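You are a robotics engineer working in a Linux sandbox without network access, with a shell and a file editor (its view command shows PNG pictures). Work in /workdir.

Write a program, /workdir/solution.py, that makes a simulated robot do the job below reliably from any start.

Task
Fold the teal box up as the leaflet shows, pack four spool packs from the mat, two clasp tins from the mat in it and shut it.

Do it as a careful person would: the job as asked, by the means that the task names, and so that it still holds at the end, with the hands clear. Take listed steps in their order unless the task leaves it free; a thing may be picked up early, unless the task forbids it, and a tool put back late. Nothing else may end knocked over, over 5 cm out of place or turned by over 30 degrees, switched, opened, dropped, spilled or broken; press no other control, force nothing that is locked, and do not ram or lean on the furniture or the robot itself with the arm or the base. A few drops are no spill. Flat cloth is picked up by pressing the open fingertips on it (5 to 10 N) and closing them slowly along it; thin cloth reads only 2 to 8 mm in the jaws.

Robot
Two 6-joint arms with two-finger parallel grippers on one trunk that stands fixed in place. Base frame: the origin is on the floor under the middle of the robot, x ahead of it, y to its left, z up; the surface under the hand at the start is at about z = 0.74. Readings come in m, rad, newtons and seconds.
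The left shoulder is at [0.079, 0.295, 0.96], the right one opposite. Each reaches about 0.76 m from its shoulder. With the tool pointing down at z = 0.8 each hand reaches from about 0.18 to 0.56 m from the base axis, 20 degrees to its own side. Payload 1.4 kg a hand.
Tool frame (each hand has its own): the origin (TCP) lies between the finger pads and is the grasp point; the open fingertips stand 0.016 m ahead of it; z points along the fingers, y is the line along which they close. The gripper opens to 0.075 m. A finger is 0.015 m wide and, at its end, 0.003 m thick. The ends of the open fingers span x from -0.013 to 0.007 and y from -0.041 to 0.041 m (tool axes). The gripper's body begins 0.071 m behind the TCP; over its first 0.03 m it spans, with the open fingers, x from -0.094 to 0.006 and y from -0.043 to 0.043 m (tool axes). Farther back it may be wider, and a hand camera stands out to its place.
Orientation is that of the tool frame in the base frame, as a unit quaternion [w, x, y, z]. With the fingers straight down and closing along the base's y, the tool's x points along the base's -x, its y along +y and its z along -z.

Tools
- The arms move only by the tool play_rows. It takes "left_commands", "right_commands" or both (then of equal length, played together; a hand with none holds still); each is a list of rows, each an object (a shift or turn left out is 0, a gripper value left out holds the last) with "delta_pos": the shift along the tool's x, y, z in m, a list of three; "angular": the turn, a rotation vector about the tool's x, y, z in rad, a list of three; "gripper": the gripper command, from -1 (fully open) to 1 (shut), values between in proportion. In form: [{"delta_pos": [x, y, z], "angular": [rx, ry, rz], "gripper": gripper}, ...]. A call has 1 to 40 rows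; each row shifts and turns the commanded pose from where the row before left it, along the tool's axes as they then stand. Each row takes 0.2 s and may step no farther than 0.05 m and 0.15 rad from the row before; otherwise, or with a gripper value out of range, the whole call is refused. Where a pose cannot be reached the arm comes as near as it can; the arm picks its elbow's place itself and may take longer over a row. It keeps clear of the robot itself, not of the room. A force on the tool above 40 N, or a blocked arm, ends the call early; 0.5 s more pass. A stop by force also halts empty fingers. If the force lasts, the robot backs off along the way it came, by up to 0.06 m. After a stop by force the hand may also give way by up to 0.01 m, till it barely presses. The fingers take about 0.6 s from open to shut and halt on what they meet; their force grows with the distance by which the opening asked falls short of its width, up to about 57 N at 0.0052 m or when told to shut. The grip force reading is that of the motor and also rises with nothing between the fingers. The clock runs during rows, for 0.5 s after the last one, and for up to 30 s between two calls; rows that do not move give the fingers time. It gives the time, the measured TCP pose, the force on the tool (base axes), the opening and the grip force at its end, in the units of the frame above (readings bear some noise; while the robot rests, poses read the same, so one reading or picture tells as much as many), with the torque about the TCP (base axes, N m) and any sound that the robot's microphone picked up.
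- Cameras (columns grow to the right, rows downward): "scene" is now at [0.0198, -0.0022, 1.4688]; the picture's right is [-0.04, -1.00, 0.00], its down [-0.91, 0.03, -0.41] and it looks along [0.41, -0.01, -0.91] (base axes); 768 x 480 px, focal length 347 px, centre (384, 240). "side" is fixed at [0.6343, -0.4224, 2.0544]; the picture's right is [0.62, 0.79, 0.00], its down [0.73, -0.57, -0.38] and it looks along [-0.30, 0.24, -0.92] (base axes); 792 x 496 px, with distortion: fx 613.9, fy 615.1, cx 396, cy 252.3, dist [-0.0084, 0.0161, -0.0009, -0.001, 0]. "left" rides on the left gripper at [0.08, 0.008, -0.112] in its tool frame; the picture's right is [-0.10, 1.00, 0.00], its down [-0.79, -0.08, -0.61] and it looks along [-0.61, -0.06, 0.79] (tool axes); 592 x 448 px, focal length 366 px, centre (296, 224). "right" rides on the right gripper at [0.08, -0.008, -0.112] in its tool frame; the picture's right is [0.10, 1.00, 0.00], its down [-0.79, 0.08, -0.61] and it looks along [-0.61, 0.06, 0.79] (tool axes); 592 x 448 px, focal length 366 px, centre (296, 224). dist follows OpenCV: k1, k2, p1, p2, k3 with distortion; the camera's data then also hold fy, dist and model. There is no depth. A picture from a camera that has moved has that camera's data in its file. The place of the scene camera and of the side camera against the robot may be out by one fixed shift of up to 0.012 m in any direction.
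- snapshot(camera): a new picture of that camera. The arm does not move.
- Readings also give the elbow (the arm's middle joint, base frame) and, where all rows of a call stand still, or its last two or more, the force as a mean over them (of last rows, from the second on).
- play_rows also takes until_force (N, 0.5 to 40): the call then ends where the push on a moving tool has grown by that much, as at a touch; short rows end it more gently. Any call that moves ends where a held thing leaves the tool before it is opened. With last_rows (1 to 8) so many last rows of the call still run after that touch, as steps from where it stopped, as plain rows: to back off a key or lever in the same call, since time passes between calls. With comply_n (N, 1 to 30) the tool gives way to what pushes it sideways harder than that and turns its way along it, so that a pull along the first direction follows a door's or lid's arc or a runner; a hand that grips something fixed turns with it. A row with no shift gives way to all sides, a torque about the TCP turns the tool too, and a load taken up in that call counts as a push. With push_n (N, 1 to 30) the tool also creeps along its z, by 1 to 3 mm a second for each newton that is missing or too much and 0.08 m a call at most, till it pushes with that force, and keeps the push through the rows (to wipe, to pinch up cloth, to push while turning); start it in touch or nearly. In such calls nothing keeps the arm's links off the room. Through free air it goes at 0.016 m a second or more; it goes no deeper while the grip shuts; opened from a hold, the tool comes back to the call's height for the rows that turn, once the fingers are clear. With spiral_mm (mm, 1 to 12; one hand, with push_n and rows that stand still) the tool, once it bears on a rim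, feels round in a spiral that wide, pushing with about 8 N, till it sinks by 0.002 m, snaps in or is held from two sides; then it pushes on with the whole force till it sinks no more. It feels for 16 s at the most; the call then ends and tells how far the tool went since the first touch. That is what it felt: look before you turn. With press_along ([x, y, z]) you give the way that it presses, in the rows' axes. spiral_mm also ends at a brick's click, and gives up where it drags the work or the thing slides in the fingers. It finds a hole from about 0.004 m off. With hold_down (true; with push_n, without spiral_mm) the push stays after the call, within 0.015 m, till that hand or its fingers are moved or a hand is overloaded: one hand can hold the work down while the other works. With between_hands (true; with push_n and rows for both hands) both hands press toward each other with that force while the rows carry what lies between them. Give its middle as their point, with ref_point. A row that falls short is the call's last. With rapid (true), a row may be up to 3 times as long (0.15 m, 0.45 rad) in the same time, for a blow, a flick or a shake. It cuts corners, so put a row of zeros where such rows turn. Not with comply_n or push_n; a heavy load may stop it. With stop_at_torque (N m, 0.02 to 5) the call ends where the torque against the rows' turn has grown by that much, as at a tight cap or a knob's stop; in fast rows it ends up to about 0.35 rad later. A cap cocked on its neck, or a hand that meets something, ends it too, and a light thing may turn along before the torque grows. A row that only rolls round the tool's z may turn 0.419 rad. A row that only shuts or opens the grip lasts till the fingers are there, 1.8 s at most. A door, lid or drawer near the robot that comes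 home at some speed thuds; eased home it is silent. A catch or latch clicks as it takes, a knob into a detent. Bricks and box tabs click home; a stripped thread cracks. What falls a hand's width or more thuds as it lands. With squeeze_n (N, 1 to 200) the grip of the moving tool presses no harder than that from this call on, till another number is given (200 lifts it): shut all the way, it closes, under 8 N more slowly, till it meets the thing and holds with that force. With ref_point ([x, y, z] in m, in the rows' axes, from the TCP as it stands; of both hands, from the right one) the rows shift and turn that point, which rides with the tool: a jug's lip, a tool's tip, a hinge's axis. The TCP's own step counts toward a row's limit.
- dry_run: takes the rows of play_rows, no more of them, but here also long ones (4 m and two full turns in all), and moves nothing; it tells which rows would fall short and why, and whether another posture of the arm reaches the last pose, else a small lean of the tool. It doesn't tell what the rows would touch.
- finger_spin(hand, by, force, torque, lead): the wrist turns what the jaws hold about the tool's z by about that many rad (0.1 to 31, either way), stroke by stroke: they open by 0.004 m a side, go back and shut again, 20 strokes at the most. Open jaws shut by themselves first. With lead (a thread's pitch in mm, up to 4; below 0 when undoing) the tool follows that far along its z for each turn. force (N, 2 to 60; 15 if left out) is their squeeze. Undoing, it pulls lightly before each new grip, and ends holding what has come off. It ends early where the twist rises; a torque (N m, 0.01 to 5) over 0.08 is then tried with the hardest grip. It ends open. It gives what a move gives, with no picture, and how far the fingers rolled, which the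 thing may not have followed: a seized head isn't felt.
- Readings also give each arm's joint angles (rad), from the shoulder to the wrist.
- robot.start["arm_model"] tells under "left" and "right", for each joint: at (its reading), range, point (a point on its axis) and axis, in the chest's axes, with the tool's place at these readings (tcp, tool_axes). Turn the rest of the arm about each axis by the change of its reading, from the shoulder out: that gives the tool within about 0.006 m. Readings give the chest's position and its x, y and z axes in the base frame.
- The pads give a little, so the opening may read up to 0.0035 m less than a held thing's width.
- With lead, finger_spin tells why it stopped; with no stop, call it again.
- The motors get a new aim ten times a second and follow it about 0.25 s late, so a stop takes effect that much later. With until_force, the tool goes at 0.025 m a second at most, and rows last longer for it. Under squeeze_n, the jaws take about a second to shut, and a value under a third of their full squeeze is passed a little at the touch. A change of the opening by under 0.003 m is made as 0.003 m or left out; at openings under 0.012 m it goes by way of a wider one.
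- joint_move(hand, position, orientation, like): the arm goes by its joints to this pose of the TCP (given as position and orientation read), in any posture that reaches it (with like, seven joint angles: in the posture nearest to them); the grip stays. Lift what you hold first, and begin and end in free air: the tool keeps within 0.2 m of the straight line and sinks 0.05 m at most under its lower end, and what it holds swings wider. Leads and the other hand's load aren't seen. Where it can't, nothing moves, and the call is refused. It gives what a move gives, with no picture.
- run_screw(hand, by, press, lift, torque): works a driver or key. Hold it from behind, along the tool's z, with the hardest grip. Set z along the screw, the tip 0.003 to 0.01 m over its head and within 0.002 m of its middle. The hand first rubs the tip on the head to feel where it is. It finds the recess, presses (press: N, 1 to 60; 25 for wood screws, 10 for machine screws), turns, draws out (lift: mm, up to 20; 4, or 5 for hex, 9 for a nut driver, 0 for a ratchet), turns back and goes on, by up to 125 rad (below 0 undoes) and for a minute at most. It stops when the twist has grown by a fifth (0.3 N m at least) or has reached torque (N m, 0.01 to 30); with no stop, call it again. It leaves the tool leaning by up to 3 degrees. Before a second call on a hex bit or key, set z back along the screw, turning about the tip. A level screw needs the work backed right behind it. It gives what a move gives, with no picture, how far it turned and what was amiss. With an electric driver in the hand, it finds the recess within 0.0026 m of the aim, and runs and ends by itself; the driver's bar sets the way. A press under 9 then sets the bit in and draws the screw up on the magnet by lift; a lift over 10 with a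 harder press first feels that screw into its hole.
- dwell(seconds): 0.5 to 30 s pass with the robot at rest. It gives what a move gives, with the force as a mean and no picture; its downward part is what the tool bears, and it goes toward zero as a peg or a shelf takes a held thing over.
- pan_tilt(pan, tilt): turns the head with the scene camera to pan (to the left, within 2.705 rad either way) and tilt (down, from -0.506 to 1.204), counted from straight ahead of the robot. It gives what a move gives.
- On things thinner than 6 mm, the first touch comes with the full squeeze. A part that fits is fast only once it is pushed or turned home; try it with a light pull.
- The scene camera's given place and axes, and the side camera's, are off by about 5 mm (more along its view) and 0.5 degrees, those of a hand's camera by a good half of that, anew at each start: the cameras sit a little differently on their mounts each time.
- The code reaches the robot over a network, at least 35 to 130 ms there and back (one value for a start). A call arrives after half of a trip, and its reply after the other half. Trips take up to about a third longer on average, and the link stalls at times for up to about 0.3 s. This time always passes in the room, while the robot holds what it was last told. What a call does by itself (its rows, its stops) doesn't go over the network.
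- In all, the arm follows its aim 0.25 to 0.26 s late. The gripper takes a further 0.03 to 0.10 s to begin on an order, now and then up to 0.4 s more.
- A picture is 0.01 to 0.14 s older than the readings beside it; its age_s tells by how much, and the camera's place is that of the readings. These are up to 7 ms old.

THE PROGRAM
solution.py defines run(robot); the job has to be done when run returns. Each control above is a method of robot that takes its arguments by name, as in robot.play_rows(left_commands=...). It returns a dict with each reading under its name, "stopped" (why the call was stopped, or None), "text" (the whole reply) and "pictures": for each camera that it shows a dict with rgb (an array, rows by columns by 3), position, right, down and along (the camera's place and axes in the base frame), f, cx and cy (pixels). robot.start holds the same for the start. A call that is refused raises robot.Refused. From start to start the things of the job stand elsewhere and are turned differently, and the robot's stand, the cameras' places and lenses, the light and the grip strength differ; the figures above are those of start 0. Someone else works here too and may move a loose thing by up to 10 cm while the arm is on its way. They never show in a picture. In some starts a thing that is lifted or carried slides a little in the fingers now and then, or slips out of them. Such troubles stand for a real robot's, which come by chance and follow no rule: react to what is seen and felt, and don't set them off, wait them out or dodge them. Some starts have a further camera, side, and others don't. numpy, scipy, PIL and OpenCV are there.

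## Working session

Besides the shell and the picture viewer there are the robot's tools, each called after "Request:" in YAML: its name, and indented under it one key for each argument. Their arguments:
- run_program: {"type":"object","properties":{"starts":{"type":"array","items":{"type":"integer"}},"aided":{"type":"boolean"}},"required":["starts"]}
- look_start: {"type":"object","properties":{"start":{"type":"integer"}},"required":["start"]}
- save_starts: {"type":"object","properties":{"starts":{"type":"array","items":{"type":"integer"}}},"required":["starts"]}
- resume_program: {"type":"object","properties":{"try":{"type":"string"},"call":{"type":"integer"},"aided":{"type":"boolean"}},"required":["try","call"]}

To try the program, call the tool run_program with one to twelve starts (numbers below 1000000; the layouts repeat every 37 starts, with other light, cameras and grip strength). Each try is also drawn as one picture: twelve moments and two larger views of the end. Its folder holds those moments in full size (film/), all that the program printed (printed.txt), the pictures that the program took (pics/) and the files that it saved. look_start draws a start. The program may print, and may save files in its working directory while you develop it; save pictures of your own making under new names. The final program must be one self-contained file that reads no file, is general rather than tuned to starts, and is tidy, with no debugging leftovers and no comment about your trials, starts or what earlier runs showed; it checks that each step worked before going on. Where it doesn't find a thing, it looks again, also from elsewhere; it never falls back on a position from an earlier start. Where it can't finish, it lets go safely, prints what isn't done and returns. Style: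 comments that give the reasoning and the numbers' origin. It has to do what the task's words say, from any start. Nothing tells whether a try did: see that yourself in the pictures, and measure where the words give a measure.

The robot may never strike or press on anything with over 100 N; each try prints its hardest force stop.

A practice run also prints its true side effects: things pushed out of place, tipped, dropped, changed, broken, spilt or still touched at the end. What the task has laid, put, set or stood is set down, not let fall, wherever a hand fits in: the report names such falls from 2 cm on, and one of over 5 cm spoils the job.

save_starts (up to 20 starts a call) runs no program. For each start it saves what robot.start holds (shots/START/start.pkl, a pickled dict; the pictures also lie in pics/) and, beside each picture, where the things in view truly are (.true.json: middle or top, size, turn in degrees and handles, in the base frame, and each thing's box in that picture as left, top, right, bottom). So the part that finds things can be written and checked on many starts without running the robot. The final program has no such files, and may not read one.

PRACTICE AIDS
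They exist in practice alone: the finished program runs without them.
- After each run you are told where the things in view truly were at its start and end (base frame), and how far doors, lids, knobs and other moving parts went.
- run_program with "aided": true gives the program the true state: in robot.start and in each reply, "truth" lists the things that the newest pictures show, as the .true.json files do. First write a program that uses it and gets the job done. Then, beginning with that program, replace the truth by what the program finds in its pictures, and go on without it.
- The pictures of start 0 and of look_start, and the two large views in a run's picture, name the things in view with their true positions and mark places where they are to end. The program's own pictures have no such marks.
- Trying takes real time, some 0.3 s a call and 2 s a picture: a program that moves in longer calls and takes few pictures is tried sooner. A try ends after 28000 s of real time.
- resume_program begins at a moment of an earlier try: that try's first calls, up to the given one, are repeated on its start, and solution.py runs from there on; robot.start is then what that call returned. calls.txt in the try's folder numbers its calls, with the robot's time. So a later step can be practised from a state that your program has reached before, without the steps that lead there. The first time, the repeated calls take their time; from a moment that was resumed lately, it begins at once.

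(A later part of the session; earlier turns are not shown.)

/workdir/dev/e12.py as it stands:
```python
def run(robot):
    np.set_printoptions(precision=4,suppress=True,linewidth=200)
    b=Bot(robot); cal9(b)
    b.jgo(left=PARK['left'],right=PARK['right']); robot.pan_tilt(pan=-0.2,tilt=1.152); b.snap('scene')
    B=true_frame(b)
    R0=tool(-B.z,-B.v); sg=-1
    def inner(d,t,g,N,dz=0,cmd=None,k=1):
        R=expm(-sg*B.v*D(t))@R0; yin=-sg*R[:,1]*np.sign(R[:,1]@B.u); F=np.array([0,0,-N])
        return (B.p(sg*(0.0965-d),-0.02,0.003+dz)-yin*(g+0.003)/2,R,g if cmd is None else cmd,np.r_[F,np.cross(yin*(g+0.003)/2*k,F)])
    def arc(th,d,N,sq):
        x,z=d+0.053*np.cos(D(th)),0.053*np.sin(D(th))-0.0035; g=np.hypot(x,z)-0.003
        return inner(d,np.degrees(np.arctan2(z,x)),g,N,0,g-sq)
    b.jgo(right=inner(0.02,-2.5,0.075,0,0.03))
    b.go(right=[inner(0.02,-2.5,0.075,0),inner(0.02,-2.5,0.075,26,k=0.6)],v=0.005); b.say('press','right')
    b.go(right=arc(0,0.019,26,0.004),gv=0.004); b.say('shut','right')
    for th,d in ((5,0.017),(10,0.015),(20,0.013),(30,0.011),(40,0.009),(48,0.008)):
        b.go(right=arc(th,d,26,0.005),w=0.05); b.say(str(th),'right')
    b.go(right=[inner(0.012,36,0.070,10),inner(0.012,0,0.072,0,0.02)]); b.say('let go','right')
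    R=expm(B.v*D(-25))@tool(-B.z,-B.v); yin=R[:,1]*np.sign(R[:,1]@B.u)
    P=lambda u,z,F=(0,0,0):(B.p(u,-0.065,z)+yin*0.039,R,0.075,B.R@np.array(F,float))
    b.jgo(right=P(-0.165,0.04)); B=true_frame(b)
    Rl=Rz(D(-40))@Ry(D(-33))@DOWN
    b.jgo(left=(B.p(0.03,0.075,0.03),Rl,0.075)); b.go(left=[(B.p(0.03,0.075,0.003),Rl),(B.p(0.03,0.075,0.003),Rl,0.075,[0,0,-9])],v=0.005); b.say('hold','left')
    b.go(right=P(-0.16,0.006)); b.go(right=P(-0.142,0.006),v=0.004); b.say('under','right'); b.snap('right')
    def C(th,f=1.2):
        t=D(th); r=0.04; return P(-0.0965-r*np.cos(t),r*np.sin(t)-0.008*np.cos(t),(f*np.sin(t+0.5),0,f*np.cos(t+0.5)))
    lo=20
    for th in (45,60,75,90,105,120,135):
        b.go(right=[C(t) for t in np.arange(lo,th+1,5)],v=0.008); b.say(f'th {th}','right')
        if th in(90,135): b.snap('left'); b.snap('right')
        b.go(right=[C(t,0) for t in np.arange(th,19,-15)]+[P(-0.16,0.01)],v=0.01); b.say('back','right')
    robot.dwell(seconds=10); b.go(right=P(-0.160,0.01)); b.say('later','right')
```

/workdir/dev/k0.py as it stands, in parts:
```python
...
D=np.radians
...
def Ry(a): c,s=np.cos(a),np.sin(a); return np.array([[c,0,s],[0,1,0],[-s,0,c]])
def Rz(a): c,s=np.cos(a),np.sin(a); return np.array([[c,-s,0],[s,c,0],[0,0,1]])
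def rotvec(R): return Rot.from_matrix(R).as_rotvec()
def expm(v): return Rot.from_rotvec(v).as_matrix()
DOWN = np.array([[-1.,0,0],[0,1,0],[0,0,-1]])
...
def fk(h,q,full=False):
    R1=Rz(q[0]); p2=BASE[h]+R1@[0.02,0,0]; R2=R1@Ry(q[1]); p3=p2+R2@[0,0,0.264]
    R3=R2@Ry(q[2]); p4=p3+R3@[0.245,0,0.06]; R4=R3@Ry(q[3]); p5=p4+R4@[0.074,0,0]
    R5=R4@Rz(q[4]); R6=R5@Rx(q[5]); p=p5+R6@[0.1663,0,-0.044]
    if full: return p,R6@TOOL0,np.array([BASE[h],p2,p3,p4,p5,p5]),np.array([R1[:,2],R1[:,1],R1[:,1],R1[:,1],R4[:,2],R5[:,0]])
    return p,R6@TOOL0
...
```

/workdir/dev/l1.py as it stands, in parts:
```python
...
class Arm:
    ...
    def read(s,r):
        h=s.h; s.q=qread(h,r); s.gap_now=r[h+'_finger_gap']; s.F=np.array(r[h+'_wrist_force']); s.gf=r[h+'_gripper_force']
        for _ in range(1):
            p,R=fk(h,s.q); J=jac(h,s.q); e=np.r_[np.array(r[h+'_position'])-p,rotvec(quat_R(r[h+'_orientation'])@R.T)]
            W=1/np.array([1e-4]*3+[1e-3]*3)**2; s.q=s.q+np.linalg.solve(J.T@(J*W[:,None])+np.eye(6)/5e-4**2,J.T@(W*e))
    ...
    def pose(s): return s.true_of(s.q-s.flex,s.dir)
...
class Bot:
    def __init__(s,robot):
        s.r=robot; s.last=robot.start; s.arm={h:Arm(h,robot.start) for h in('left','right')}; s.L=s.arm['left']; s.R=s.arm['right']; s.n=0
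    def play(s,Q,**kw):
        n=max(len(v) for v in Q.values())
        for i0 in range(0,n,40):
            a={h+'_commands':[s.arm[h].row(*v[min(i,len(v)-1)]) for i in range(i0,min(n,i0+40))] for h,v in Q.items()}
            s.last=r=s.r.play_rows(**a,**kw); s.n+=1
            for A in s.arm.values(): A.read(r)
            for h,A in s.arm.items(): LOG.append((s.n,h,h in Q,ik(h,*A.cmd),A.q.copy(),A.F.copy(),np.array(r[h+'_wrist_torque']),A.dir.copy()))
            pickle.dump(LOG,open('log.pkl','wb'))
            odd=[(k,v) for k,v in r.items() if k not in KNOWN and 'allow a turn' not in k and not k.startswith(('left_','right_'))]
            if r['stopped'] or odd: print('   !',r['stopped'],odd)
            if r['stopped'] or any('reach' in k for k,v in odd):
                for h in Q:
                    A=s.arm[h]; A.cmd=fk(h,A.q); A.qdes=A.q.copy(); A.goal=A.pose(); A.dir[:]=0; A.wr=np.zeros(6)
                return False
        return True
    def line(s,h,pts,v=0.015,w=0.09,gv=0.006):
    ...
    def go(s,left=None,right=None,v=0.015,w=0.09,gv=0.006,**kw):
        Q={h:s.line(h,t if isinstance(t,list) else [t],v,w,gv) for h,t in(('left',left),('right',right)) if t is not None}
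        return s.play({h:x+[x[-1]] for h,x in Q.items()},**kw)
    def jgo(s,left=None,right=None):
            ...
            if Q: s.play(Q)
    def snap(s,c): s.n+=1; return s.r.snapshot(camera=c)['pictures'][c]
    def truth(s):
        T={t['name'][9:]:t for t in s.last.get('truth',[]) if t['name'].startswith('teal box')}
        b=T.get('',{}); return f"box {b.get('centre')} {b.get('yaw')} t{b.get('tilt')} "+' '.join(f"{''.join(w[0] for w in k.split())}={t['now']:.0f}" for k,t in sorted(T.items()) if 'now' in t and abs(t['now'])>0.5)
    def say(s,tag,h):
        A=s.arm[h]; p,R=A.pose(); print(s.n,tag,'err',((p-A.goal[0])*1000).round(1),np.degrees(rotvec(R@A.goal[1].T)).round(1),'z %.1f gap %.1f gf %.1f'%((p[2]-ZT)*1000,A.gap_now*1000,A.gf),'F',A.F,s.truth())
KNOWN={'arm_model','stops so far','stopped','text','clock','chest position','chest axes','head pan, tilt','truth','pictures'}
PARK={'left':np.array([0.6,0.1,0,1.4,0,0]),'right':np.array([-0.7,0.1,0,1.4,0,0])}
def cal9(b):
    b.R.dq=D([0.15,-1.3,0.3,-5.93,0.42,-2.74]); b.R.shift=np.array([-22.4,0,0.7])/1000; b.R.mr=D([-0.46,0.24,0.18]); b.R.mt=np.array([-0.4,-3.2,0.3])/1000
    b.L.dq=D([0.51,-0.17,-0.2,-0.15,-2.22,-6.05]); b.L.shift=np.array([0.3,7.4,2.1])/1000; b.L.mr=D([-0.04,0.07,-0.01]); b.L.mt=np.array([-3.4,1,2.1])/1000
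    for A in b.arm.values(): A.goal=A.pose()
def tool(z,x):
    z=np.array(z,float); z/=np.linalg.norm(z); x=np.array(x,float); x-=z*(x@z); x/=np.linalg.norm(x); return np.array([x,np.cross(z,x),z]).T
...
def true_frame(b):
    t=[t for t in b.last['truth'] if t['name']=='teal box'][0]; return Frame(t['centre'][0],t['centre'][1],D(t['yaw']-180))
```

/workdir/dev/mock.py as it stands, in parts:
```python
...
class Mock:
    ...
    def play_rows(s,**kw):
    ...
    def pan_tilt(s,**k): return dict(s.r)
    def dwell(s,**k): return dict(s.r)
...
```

```bash
cd /workdir; cat > dev/t7.py <<'E'
exec(open('/workdir/dev/k0.py').read())
import sys,glob
np.set_printoptions(precision=3,suppress=True,linewidth=200)
L=pickle.load(open(glob.glob(f'/workdir/runs/{sys.argv[1]}*/log.pkl')[0],'rb'))
for n,h,act,qc,q,F,M,d in L:
    if qc is None or not act or not int(sys.argv[2])<=n<=int(sys.argv[3]): continue
    p,R=fk(h,q); pc,Rc=fk(h,qc); print(n,h,qc-q,pc-p,'%.3f %.2f'%(np.linalg.norm(pc-p),np.linalg.norm(rotvec(Rc@R.T))),F)
E
python3 dev/t7.py 020 4 15; python3 dev/t7.py 021 4 15; grep -n "blocked" runs/020_start9/printed.txt | cut -c1-100; sed -n 8,16p runs/021_start9/calls.txt
```

```text
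4 right [-0.002  0.165  0.055 -0.11   0.107 -0.021] [-0.037  0.003 -0.092] 0.099 0.15 [-11.   -4.2  28.7]
5 right [ 0.     0.13   0.046 -0.079  0.113 -0.016] [-0.032  0.007 -0.075] 0.081 0.15 [ 4.8  2.3 23.4]
7 right [-0.     0.131  0.046 -0.078  0.113 -0.016] [-0.032  0.007 -0.074] 0.081 0.15 [ 4.   1.6 22.7]
8 right [ 0.001  0.123  0.048 -0.118  0.06   0.002] [-0.02   0.003 -0.07 ] 0.073 0.08 [-1.8  0.1 22.5]
9 right [-0.002  0.122  0.046 -0.111  0.061 -0.001] [-0.021  0.001 -0.067] 0.070 0.08 [ 0.8  2.  23.6]
10 right [-0.     0.116  0.051 -0.027  0.072  0.013] [-0.042 -0.006 -0.06 ] 0.074 0.16 [ 1.2  0.5 21.8]
11 right [0.003 0.104 0.066 0.043 0.081 0.028] [-0.063 -0.013 -0.056] 0.085 0.23 [ 2.2  1.2 20.5]
13 right [0.003 0.096 0.067 0.129 0.093 0.041] [-0.082 -0.022 -0.055] 0.101 0.31 [ 2.8  1.9 19. ]
14 right [0.009 0.082 0.08  0.238 0.088 0.032] [-0.106 -0.034 -0.06 ] 0.126 0.41 [0.9 0.6 1.1]
15 right [0.014 0.089 0.083 0.262 0.076 0.046] [-0.111 -0.04  -0.067] 0.136 0.43 [1.3 2.4 0.1]
4 right [ 0.011  0.113  0.071 -0.022  0.139 -0.   ] [-0.058 -0.01  -0.031] 0.066 0.21 [ 4.3 -1.6 35.1]
5 right [ 0.003  0.118  0.056  0.005  0.158 -0.001] [-0.059 -0.009 -0.03 ] 0.067 0.24 [-2.1 -1.7 34. ]
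6 right [-0.012  0.108  0.047 -0.001  0.183 -0.008] [-0.053 -0.001 -0.028] 0.060 0.24 [-3.3 -0.2 28.7]
7 right [-0.009  0.107  0.046 -0.04   0.158 -0.016] [-0.042  0.002 -0.031] 0.052 0.20 [-3.   0.3 29.8]
8 right [-0.01   0.106  0.037 -0.125  0.118 -0.033] [-0.017  0.01  -0.041] 0.045 0.13 [-4.2 -0.6 28.7]
9 right [-0.011  0.113  0.024 -0.219  0.081 -0.055] [ 0.008  0.016 -0.057] 0.060 0.13 [-3.8 -1.  29.2]
10 right [-0.011  0.112  0.01  -0.319  0.049 -0.075] [ 0.032  0.021 -0.077] 0.086 0.23 [-4.5  0.1 29.3]
11 right [-0.01   0.109  0.001 -0.397  0.029 -0.085] [ 0.046  0.024 -0.095] 0.109 0.32 [-6.1 -0.8 28.6]
12 right [ 0.007 -0.019  0.012 -0.021 -0.016  0.014] [0.003 0.001 0.003] 0.004 0.03 [ 5.1  1.7 -2.7]
13 right [ 0.012 -0.015  0.021 -0.028 -0.018 -0.008] [ 0.001 -0.     0.001] 0.001 0.03 [ 5.   2.4 -1. ]
14 left [-0.001  0.026  0.014 -0.022  0.017  0.003] [-0.002  0.006 -0.014] 0.015 0.02 [ 0.6 -0.4  3.4]
15 left [-0.003  0.17   0.091  0.27   0.004  0.017] [-0.096  0.11  -0.106] 0.181 0.53 [0.1 0.  5.2]
9:   ! stopped in row 4 (right hand): the arm was blocked (hand on something outside); the commanded
11:   ! stopped in row 9 (right hand): the arm was blocked (hand on something outside); the commande
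13:   ! stopped in row 9 (right hand): the arm was blocked; the commanded pose is now the measured o
15:   ! stopped in row 9 (right hand): the arm was blocked (hand on something outside); the commande
8 20.9 s play_rows
9 22.2 s play_rows
10 23.8 s play_rows
11 25.4 s play_rows
12 26.9 s play_rows
13 30.3 s play_rows
14 32.3 s play_rows
15 38.7 s play_rows
16 42.5 s play_rows
```

```bash
cd /workdir
python3 - <<'E'
s=open('dev/l1.py').read()
s=s.replace("s.r=robot; s.last","s.r=Count(robot); s.last")
s=s.replace("s.r.play_rows(**a,**kw); s.n+=1","s.r.play_rows(**a,**kw)").replace("s.n+=1; return s.r.snapshot","return s.r.snapshot").replace("; s.n=0\n","\n")
s=s.replace("LOG=[]\n","""LOG=[]
class Count:
    def __init__(s,r): s.__dict__.update(r=r,n=0)
    def __getattr__(s,k):
        def f(**kw): s.n+=1; return getattr(s.r,k)(**kw)
        return f
""")
s=s.replace("    def play(s,Q,**kw):","""    @property
    def n(s): return s.r.n
    def save(s): pickle.dump({h:A.__dict__ for h,A in s.arm.items()},open(f'state{s.n}.pkl','wb'))
    def load(s,run,n):
        import glob
        for h,d in pickle.load(open(glob.glob(f'/workdir/runs/{run}*/state{n}.pkl')[0],'rb')).items(): s.arm[h].__dict__.update(d)
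        s.r.n=n
    def play(s,Q,**kw):""")
s=s.replace("                return False\n        return True","                raise RuntimeError('stopped')\n        s.save(); return True")
s=s.replace("if r['stopped'] or odd: print('   !',r['stopped'],odd)","if r['stopped'] or odd: print('   !',s.n,str(r['stopped'] or odd)[:150])")
s=s.replace("""return f"box {b.get('centre')} {b.get('yaw')} t{b.get('tilt')} "+""","""return f"{np.round(np.array(b.get('centre',[0,0]))[:2]*1000).astype(int)} {b.get('yaw',0):.0f} t{b.get('tilt')} "+""").replace("abs(t['now'])>0.5","abs(t['now'])>1.5")
s=s.replace("""print(s.n,tag,'err',((p-A.goal[0])*1000).round(1),np.degrees(rotvec(R@A.goal[1].T)).round(1),'z %.1f gap %.1f gf %.1f'%((p[2]-ZT)*1000,A.gap_now*1000,A.gf),'F',A.F,s.truth())""","""print(s.n,tag,'e',((p-A.goal[0])*1000).round().astype(int),'g%.1f/%.0f'%(A.gap_now*1000,A.gf),'F',A.F.round().astype(int),s.truth())""")
open('dev/l1.py','w').write(s)
s=open('dev/e12.py').read()
s=s.replace("robot.pan_tilt","b.r.pan_tilt").replace("robot.dwell","b.r.dwell")
s=s.replace("inner(0.02,-2.5,0.075,0),inner(0.02,-2.5,0.075,26,k=0.6)]","inner(0.02,-2.5,0.075,0),inner(0.02,-2.5,0.075,0,-0.006),inner(0.02,-2.5,0.075,20,k=0.6)]")
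s=s.replace("arc(0,0.019,26,0.004)","arc(0,0.019,20,0.004)").replace("arc(th,d,26,0.005)","arc(th,d,20-max(0,th-20)*0.25,0.005)")
s=s.replace("b.go(right=P(-0.160,0.01)); b.say('later'","b.go(right=P(-0.160,0.01)); b.say('later'")
open('dev/e12.py','w').write(s)
E
cat dev/k0.py dev/l1.py dev/e12.py > solution.py; python3 dev/mock.py 9 2>&1| tail -1
```

```text
calls 31
```

Request:
run_program:
  starts: [9]
  aided: true

```text
start 9: the program ran to its end; ended at 109 s after 39 calls; force stops 0; side effects: order box is still touched; picture: runs/023_start9/film.png
truly, at the start (base frame, m): teal box middle [0.397, -0.143, 0.741], turned -173.0 degrees; spool pack middle [0.456, 0.171, 0.759], turned -85.0 degrees; teal box inside top [0.397, -0.145, 0.743], turned -173.0 degrees; spool pack middle [0.368, 0.173, 0.759], turned -96.0 degrees; spool pack middle [0.371, 0.267, 0.759], turned -87.0 degrees; spool pack middle [0.459, 0.265, 0.759], turned -93.0 degrees; clasp tin middle [0.544, 0.169, 0.756], turned -91.0 degrees; clasp tin middle [0.547, 0.263, 0.756], turned -91.0 degrees; teal box right front ear middle [0.262, -0.046, 0.741], turned to -0.0 degrees (shut 90.0, open 0.0); teal box wall top middle [0.38, -0.001, 0.741], turned to -0.0 degrees (shut 90.0, open 0.0); teal box front wall middle [0.384, -0.03, 0.741], turned to -0.0 degrees (shut 90.0, open 0.0); teal box inner wall middle [0.377, 0.028, 0.741], turned to -0.0 degrees (shut 90.0, open 0.0); teal box right side middle [0.275, -0.157, 0.741], turned to 0.0 degrees (shut 90.0, open 0.0); mat middle [0.457, 0.218, 0.742], turned -91.0 degrees; teal box right back ear middle [0.288, -0.269, 0.741], turned to 0.0 degrees (shut 90.0, open 0.0); teal box left front ear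 middle [0.506, -0.017, 0.741], turned to -0.0 degrees (shut 90.0, open 0.0)
truly, at the end (base frame, m): teal box middle [0.397, -0.144, 0.741], turned -172.0 degrees; spool pack middle [0.456, 0.171, 0.759], turned -85.0 degrees; teal box inside top [0.397, -0.145, 0.743], turned -172.0 degrees; spool pack middle [0.368, 0.173, 0.759], turned -96.0 degrees; spool pack middle [0.371, 0.267, 0.759], turned -87.0 degrees; spool pack middle [0.459, 0.265, 0.759], turned -93.0 degrees; clasp tin middle [0.544, 0.169, 0.756], turned -91.0 degrees; clasp tin middle [0.547, 0.263, 0.756], turned -91.0 degrees; teal box front wall middle [0.382, -0.031, 0.742], turned to 0.2 degrees (shut 90.0, open 0.0); teal box right back ear middle [0.29, -0.271, 0.744], turned to 0.1 degrees (shut 90.0, open 0.0); teal box wall top middle [0.378, -0.002, 0.742], turned to -0.0 degrees (shut 90.0, open 0.0); teal box right side middle [0.275, -0.16, 0.744], turned to 4.7 degrees (shut 90.0, open 0.0); teal box inner wall middle [0.374, 0.027, 0.742], turned to -0.0 degrees (shut 90.0, open 0.0); teal box left front ear middle [0.504, -0.016, 0.742], turned to 0.0 degrees (shut 90.0, open 0.0); teal box left side middle [0.519, -0.128, 0.741], turned to 0.0 degrees (shut 90.0, open 0.0); teal box right front ear middle [0.26, -0.048, 0.744], turned to -0.0 degrees (shut 90.0, open 0.0)
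truly, parts that move: teal box right front ear turns from 90 (shut) to 0 (open) degrees: -0 at the start, -0 to -0 on the way, -0 at the end; teal box wall top turns from 90 (shut) to 0 (open) degrees: -0 at the start, -0 to -0 on the way, -0 at the end; teal box front wall turns from 90 (shut) to 0 (open) degrees: -0 at the start, -0 to 0.2 on the way, 0.2 at the end; teal box inner wall turns from 90 (shut) to 0 (open) degrees: -0 at the start, -0 to -0 on the way, -0 at the end; teal box right side turns from 90 (shut) to 0 (open) degrees: 0 at the start, 0 to 19.2 on the way, 4.7 at the end; teal box right back ear turns from 90 (shut) to 0 (open) degrees: 0 at the start, 0 to 0.1 on the way, 0.1 at the end; teal box left front ear turns from 90 (shut) to 0 (open) degrees: -0 at the start, -0 to -0 on the way, 0 at the end; teal box right lid wing turns from 90 (shut) to 0 (open) degrees: 0 at the start, 0 to 0 on the way, 0 at the end
5 press e [-2 -4  3] g74.8/0 F [ 3 -1 16] [ 397 -143] -173 t0 
6 shut e [-3 -4  3] g66.0/4 F [-3 -2 19] [ 393 -143] -173 t0 
7 5 e [-3 -4  2] g64.7/16 F [-4  1 25] [ 394 -143] -173 t0 rs=6
8 10 e [-3 -3  3] g61.8/12 F [-4  1 25] [ 394 -143] -173 t0 rs=10
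9 20 e [-3 -2  4] g60.5/14 F [-5  0 25] [ 394 -143] -173 t0 rs=19
10 30 e [-3  0  3] g54.8/0 F [-6 -1 20] [ 395 -142] -173 t0 rs=3
11 40 e [-2  1  2] g51.0/0 F [-6 -1 18] [ 395 -142] -173 t0 rs=3
12 48 e [-1  2  1] g47.3/0 F [-6 -2 15] [ 395 -142] -173 t0 rs=3
13 let go e [-3 -2 -1] g72.6/0 F [ 5  3 -2] [ 395 -142] -173 t0 rs=3
16 hold e [-1 -1  4] g74.8/0 F [ 0  0 17] [ 395 -142] -173 t0 rs=3
18 under e [-8 -5 -6] g72.8/1 F [-6 -2  2] [ 395 -142] -173 t0 rs=3
20 th 45 e [8 4 5] g72.6/0 F [-2  1 -5] [ 397 -143] -173 t0 rs=5
21 back e [ 0 -3  0] g72.6/0 F [ 4  1 -4] [ 397 -143] -173 t0 rs=5
22 th 60 e [10  4  6] g72.6/0 F [-2  1 -6] [ 397 -143] -173 t0 rs=5
23 back e [-2 -2 -1] g72.6/0 F [ 4  2 -3] [ 397 -143] -173 t0 rs=5
24 th 75 e [9 4 6] g72.6/0 F [-5 -2  1] [ 397 -143] -173 t0 rs=5
25 back e [-1 -2 -1] g72.6/0 F [ 5  2 -3] [ 397 -143] -173 t0 rs=5
26 th 90 e [4 1 0] g72.6/0 F [-5 -2  1] [ 397 -143] -173 t0 rs=5
29 back e [ 0 -3  0] g72.6/0 F [ 6  1 -4] [ 397 -143] -173 t0 rs=5
30 th 105 e [ 2  0 -2] g72.6/0 F [-6 -1  1] [ 397 -143] -173 t0 rs=5
31 back e [ 0 -2 -1] g72.6/0 F [ 5  1 -4] [ 397 -143] -173 t0 rs=5
32 th 120 e [ 2  2 -2] g72.6/0 F [-5 -1  2] [ 397 -143] -173 t0 rs=5
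33 back e [-1 -2 -1] g72.6/0 F [ 5  2 -4] [ 397 -143] -173 t0 rs=5
34 th 135 e [-2  0 -5] g72.6/0 F [-6 -2  2] [ 397 -143] -172 t0 rs=5
37 back e [-2 -1 -1] g72.6/0 F [ 6  2 -2] [ 397 -143] -172 t0 rs=5
39 later e [-2 -1 -1] g72.6/0 F [ 4  1 -2] [ 397 -144] -172 t0 rs=5
```

```bash
cd /workdir; cat > dev/e13.py <<'E'
def ang(b,name): return [t['now'] for t in b.last['truth'] if t['name']=='teal box '+name][0]
def run(robot):
    np.set_printoptions(precision=4,suppress=True,linewidth=200)
    b=Bot(robot); cal9(b)
    b.jgo(left=PARK['left'],right=PARK['right']); b.r.pan_tilt(pan=-0.2,tilt=1.152); b.snap('scene')
    R0=tool(-true_frame(b).z,-true_frame(b).v); sg=-1
    def inner(d,t,g,N,dz=0,cmd=None,k=1):
        R=expm(-sg*B.v*D(t))@R0; yin=-sg*R[:,1]*np.sign(R[:,1]@B.u); F=np.array([0,0,-N])
        return (B.p(sg*(0.0965-d),-0.02,0.003+dz)-yin*(g+0.003)/2,R,g if cmd is None else cmd,np.r_[F,np.cross(yin*(g+0.003)/2*k,F)])
    def arc(th,d,N,sq,h0):
        x,z=d+0.053*np.cos(D(th)),0.053*np.sin(D(th))-0.003; r=np.hypot(x,z); g=np.sqrt(r*r-h0*h0)-0.003
        return inner(d,np.degrees(np.arctan2(z,x)-np.arcsin(h0/r)),g,N,0,g-sq)
    for top in (20,45,70):
        B=true_frame(b); f0=max(0,ang(b,'right side')); h0=0.053*np.sin(D(f0))
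        b.jgo(right=inner(0.02,-2.5,0.075,0,0.03))
        b.go(right=[inner(0.02,-2.5,0.075,0),inner(0.02,-2.5,0.075,0,-0.006),inner(0.02,-2.5,0.075,20,k=0.6)],v=0.005)
        b.go(right=arc(f0,0.019,20,0.004,h0),gv=0.004); b.say('shut','right')
        for th in np.linspace(f0,top,5)[1:]:
            b.go(right=arc(th,0.017,20-max(0,th-f0-25)*0.25,0.005,h0),w=0.05); b.say('%.0f'%th,'right')
        p=arc(top,0.017,8,-0.012,h0); b.go(right=(p[0],p[1],min(0.075,p[2]),p[3])); b.go(right=inner(0.018,0,0.075,0,0.03)); b.say('let go','right')
    R=expm(B.v*D(-15))@tool(-B.z,-B.v); yin=R[:,1]*np.sign(R[:,1]@B.u)
    P=lambda u,z,F=(0,0,0):(B.p(u,-0.07,z)+yin*0.039,R,0.075,B.R@np.array(F,float))
    b.jgo(right=P(-0.165,0.06)); B=true_frame(b)
    Rl=Rz(D(-40))@Ry(D(-33))@DOWN
    b.jgo(left=(B.p(0.04,0.068,0.03),Rl,0.075)); b.go(left=[(B.p(0.04,0.068,-0.003),Rl),(B.p(0.04,0.068,0.003),Rl,0.075,[0,0,-9])],v=0.005); b.say('hold','left')
    def C(th,f=1.2):
        t=D(th); r=0.04; return P(-0.0965-r*np.cos(t),r*np.sin(t)-0.008*np.cos(t),(f*np.sin(t+0.5),0,f*np.cos(t+0.5)))
    b.go(right=P(-0.16,0.012))
    for th in (75,90,105,120,135,150):
        b.go(right=[C(t) for t in np.arange(30,th+1,5)],v=0.008); b.say(f'th {th}','right')
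        if th in(90,135): b.snap('left')
        b.go(right=[C(t,0) for t in np.arange(th,29,-15)]+[P(-0.16,0.015)],v=0.01); b.say('back','right')
    b.r.dwell(seconds=10); b.go(right=P(-0.160,0.015)); b.say('later','right')
E
cat dev/k0.py dev/l1.py dev/e13.py > solution.py; python3 dev/mock.py 9 2>&1| tail -2
```

```text
                                                    ^^^^^^^^^^^^^^^^^^^^^^^^^^^^^^^^^^^^^^^^^^^^^^
RuntimeError: unreachable right [ 0.3031 -0.1747  0.7664] [ 0.4535  1.057  -0.252   1.5628  0.2095 -1.2664]
```

```bash
cd /workdir; sed -i 's/(20,45,70)/(20,45,64)/' dev/e13.py; cat dev/k0.py dev/l1.py dev/e13.py > solution.py; sed -i 's/(20,45,64)/(20,45,45)/' solution.py; python3 dev/mock.py 9 2>&1| tail -1;  cat dev/k0.py dev/l1.py dev/e13.py > solution.py
```

```text
calls 45
```

Request:
run_program:
  starts: [9]
  aided: true

```text
start 9: the program ran to its end; ended at 134 s after 50 calls; force stops 0; side effects: order box is still touched; picture: runs/024_start9/film.png
truly, at the start (base frame, m): teal box middle [0.397, -0.143, 0.741], turned -173.0 degrees; spool pack middle [0.456, 0.171, 0.759], turned -85.0 degrees; teal box inside top [0.397, -0.145, 0.743], turned -173.0 degrees; spool pack middle [0.368, 0.173, 0.759], turned -96.0 degrees; spool pack middle [0.371, 0.267, 0.759], turned -87.0 degrees; spool pack middle [0.459, 0.265, 0.759], turned -93.0 degrees; clasp tin middle [0.544, 0.169, 0.756], turned -91.0 degrees; clasp tin middle [0.547, 0.263, 0.756], turned -91.0 degrees; teal box right front ear middle [0.262, -0.046, 0.741], turned to -0.0 degrees (shut 90.0, open 0.0); teal box wall top middle [0.38, -0.001, 0.741], turned to -0.0 degrees (shut 90.0, open 0.0); teal box front wall middle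 [0.384, -0.03, 0.741], turned to -0.0 degrees (shut 90.0, open 0.0); teal box inner wall middle [0.377, 0.028, 0.741], turned to -0.0 degrees (shut 90.0, open 0.0); teal box right side middle [0.275, -0.157, 0.741], turned to 0.0 degrees (shut 90.0, open 0.0); mat middle [0.457, 0.218, 0.742], turned -91.0 degrees; teal box right back ear middle [0.288, -0.269, 0.741], turned to 0.0 degrees (shut 90.0, open 0.0); teal box left front ear middle [0.506, -0.017, 0.741], turned to -0.0 degrees (shut 90.0, open 0.0)
truly, at the end (base frame, m): teal box middle [0.408, -0.139, 0.741], turned -164.0 degrees; spool pack middle [0.456, 0.171, 0.759], turned -85.0 degrees; teal box inside top [0.408, -0.141, 0.743], turned -164.0 degrees; spool pack middle [0.368, 0.173, 0.759], turned -96.0 degrees; spool pack middle [0.371, 0.267, 0.759], turned -87.0 degrees; spool pack middle [0.459, 0.265, 0.759], turned -93.0 degrees; clasp tin middle [0.544, 0.169, 0.756], turned -91.0 degrees; clasp tin middle [0.547, 0.263, 0.756], turned -91.0 degrees; teal box front wall middle [0.377, -0.03, 0.742], turned to 0.0 degrees (shut 90.0, open 0.0); teal box right side middle [0.292, -0.172, 0.753], turned to 25.5 degrees (shut 90.0, open 0.0); teal box right back ear middle [0.323, -0.28, 0.753], turned to 0.1 degrees (shut 90.0, open 0.0); teal box wall top middle [0.369, -0.001, 0.742], turned to -0.0 degrees (shut 90.0, open 0.0); teal box left front ear middle [0.496, 0.003, 0.742], turned to 0.1 degrees (shut 90.0, open 0.0); teal box inner wall middle [0.361, 0.027, 0.742], turned to -0.0 degrees (shut 90.0, open 0.0); teal box left side middle [0.527, -0.106, 0.742], turned to 0.1 degrees (shut 90.0, open 0.0); teal box right front ear middle [0.261, -0.064, 0.753], turned to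 -0.0 degrees (shut 90.0, open 0.0)
truly, parts that move: teal box right front ear turns from 90 (shut) to 0 (open) degrees: -0 at the start, -0 to -0 on the way, -0 at the end; teal box wall top turns from 90 (shut) to 0 (open) degrees: -0 at the start, -0 to -0 on the way, -0 at the end; teal box front wall turns from 90 (shut) to 0 (open) degrees: -0 at the start, -0 to 0.2 on the way, 0 at the end; teal box inner wall turns from 90 (shut) to 0 (open) degrees: -0 at the start, -0 to -0 on the way, -0 at the end; teal box right side turns from 90 (shut) to 0 (open) degrees: 0 at the start, 0 to 52 on the way, 25.5 at the end; teal box right back ear turns from 90 (shut) to 0 (open) degrees: 0 at the start, 0 to 0.1 on the way, 0.1 at the end; teal box left front ear turns from 90 (shut) to 0 (open) degrees: -0 at the start, -0 to 0.1 on the way, 0.1 at the end; teal box right lid wing turns from 90 (shut) to 0 (open) degrees: 0 at the start, 0 to 0 on the way, 0 at the end
6 shut e [-3 -5  3] g66.0/3 F [-4 -1 23] [ 394 -143] -173 t0 
7 5 e [-2 -4  2] g65.3/21 F [-4  0 24] [ 394 -143] -173 t0 rs=6
8 10 e [-2 -3  3] g65.1/19 F [-3  0 25] [ 394 -143] -173 t0 rs=11
9 15 e [-2 -3  4] g64.7/17 F [-5  0 25] [ 394 -143] -173 t0 rs=16
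10 20 e [-2 -3  3] g64.2/14 F [-5  0 24] [ 394 -143] -173 t0 rs=20
12 let go e [-1 -2  0] g74.1/0 F [ 5  2 -2] [ 394 -143] -173 t0 rs=3
15 shut e [-3 -7  3] g65.1/0 F [-3 -1 24] [ 391 -143] -173 t0 rs=3
16 14 e [-2 -5  3] g63.8/13 F [-5  0 24] [ 391 -143] -173 t0 rs=12
17 24 e [-4 -5  3] g61.6/10 F [-4  1 23] [ 391 -143] -173 t0 rs=22
18 35 e [-5 -4  3] g59.6/7 F [-5 -2 21] [ 391 -143] -173 t0 rs=31
19 45 e [-6 -4  3] g57.2/3 F [-6 -2 18] [ 391 -143] -173 t0 rs=40
21 let go e [-2 -2  1] g73.5/0 F [ 4  3 -2] [ 391 -143] -173 t0 rs=14
24 shut e [-5 -6  2] g62.7/0 F [-5  2 24] [ 388 -143] -173 t0 rs=14
25 27 e [-3 -4  3] g60.9/12 F [-4 -1 24] [ 388 -143] -173 t0 rs=26
26 39 e [-5 -3  3] g57.4/4 F [-4 -1 22] [ 389 -143] -173 t0 rs=37
27 52 e [-7 -3  3] g55.0/2 F [-6  0 19] [ 389 -143] -173 t0 rs=48
28 64 e [-9 -2  2] g49.5/2 F [-8 -2 15] [ 392 -143] -173 t0 rs=52
30 let go e [-2 -3  0] g74.1/0 F [ 6  3 -3] [ 392 -143] -173 t0 rs=25
33 hold e [-1 -3  5] g75.0/0 F [ 2 -2  6] [ 393 -143] -173 t0 rs=25
35 th 75 e [-17  -7  -7] g74.4/2 F [-9 -2  1] [ 395 -142] -172 t0 rs=51
36 back e [-2 -2  1] g74.1/0 F [ 6  1 -2] [ 395 -142] -172 t0 rs=25
37 th 90 e [-22  -8 -10] g74.4/1 F [-9 -2 -1] [ 398 -142] -170 t0 rs=51
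39 back e [-2 -1  0] g74.1/0 F [ 6  1 -3] [ 398 -142] -170 t0 rs=26
40 th 105 e [-26  -9 -10] g74.4/2 F [-10  -2   1] [ 403 -141] -167 t0 rs=49
41 back e [ 1 -2  1] g74.1/0 F [ 5  0 -3] [ 403 -141] -167 t0 rs=25
42 th 120 e [-33  -9 -12] g74.4/1 F [-11  -3   2] [ 408 -140] -164 t0 rs=41
43 back e [-2 -2  0] g74.1/0 F [ 4  0 -2] [ 408 -140] -164 t0 rs=25
44 th 135 e [-2  0 -1] g73.9/0 F [-6 -2  3] [ 408 -140] -164 t0 rs=26
46 back e [-2 -2 -1] g74.1/0 F [ 5  1 -2] [ 408 -140] -164 t0 rs=26
47 th 150 e [-4  1  4] g73.7/0 F [-12  -3   9] [ 408 -139] -164 t0 rs=26
48 back e [-2 -1  0] g74.1/0 F [ 6  2 -3] [ 408 -139] -164 t0 rs=26
50 later e [-3 -1 -1] g74.1/0 F [ 4  1 -2] [ 408 -139] -164 t0 rs=26
```

```bash
cd /workdir
cat > dev/f1.py <<'E'
def ang(b,name): return ([t['now'] for t in b.last['truth'] if t['name']=='teal box '+name]+[0])[0]
UP=np.array([0,0,1.])
class Crease:
    def __init__(s,o,e,x,L):
        s.o,s.e,s.L=np.array(o),np.array(e),L; s.a=np.cross(e,UP); s.R0=tool(-UP,x); s.sy=np.sign(s.R0[:,1]@e)
    def inner(s,d,t,g,N,dz=0,cmd=None,k=1):
        R=expm(s.a*D(t))@s.R0; half=R[:,1]*s.sy*(g+0.003)/2; F=-UP*N
        return (s.o-s.e*d+UP*(0.003+dz+0.002*max(0,np.sin(D(t))))+half,R,g if cmd is None else cmd,np.r_[F,np.cross(-half*k,F)])
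    def arc(s,th,d,N,sq,h0=0,cmd=None):
        x,z=d+s.L*np.cos(D(th)),s.L*np.sin(D(th))-0.003; r=np.hypot(x,z); g=np.sqrt(r*r-h0*h0)-0.003
        return s.inner(d,np.degrees(np.arctan2(z,x)-np.arcsin(h0/r)),g,N,0,g-sq if cmd is None else cmd)
    def tip(s,A):
        p,R=A.pose(); q=p-R[:,1]*s.sy*(A.gap_now+0.003)/2-s.o
        return -q@s.e,q[2],np.degrees(np.arctan2(R[:,2]@s.e,-R[:,2]@UP))
def tell(b,C,tag,h='right'):
    A=b.arm[h]; d,z,t=C.tip(A); print(b.n,tag,'d%.0f z%.0f t%.0f g%.1f/%.0f Fz%.0f'%(d*1000,z*1000,t,A.gap_now*1000,A.gf,A.F[2]),b.truth())
def first(b,C,top=45):
    d=0.073-C.L
    b.jgo(right=C.inner(d,-2.5,0.075,0,0.03))
    b.go(right=[C.inner(d,-2.5,0.075,0),C.inner(d,-2.5,0.075,0,-0.006),C.inner(d,-2.5,0.075,19,k=0.6)],v=0.005)
    b.go(right=C.arc(0,d-0.001,19,0.004),gv=0.004,squeeze_n=200); tell(b,C,'shut')
    b.go(right=[C.arc(th,d-0.003,19,0.005) for th in (5,10,15,20)],w=0.05); tell(b,C,'20')
    if top>20:
        b.go(right=[C.arc(th,d-0.003-(th-20)*0.0003,19-(th-20)*0.2,0.005) for th in np.arange(25,top+1,5)],w=0.05); tell(b,C,'top')
    d1,z,t=C.tip(b.R); b.go(right=C.inner(d1,t,min(0.075,b.R.gap_now+0.012),8)); b.go(right=C.inner(d,0,0.075,0,0.01)); tell(b,C,'let go')
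def stroke(b,C,t1,S=10,N=12,target=120):
    b.go(right=[C.inner(0.010,0,0.075,0,0.01),C.inner(0.010,0,0.075,0,-0.005),C.inner(0.010,0,0.075,N)],v=0.008)
    b.go(right=C.inner(0.008,0,0.052,N,cmd=0),gv=1,squeeze_n=S); tell(b,C,'squeeze')
    t=0
    while t<t1:
        g=b.R.gap_now; d,z,_=C.tip(b.R); rel=np.degrees(np.arccos(min(1,max(0,g-0.002)/C.L))); t=min(t1,t+15,target-rel)
        b.go(right=C.inner(0.002,t,g,N,cmd=0),w=0.06); tell(b,C,'t%.0f rel%.0f'%(t,rel))
        if t+rel>=target-1: break
    g=b.R.gap_now; d,z,t=C.tip(b.R)
    b.go(right=C.inner(0.002,t,min(0.075,g+0.03),6),gv=0.015,squeeze_n=200); b.go(right=C.inner(0.008,0,0.075,0,0.01)); tell(b,C,'let go')
    return g<0.01
E
cat > dev/e14.py <<'E'
def run(robot):
    np.set_printoptions(precision=4,suppress=True,linewidth=200)
    b=Bot(robot); cal9(b)
    b.jgo(left=PARK['left'],right=PARK['right']); b.r.pan_tilt(pan=-0.2,tilt=1.152); b.snap('scene')
    for sg,t1 in((1,52),(-1,36)):
        def crease():
            B=true_frame(b); return Crease(B.p(sg*0.0965,-0.01,0),sg*B.u,-B.v,0.053)
        first(b,crease())
        for k in range(5):
            if stroke(b,crease(),t1): break
        p,R=b.R.goal; b.go(right=(p+UP*0.07,R))
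E
cat dev/k0.py dev/l1.py dev/f1.py dev/e14.py > solution.py; python3 dev/mock.py 9 2>&1| tail -2
```

```text
                                                    ^^^^^^^^^^^^^^^^^^^^^^^^^^^^^^^^^^^^^^^^^^^^^^
RuntimeError: unreachable right [ 0.5248 -0.1374  0.823 ] [ 0.4019  1.3022 -1.1936  1.5646 -0.0074 -1.2406]
```

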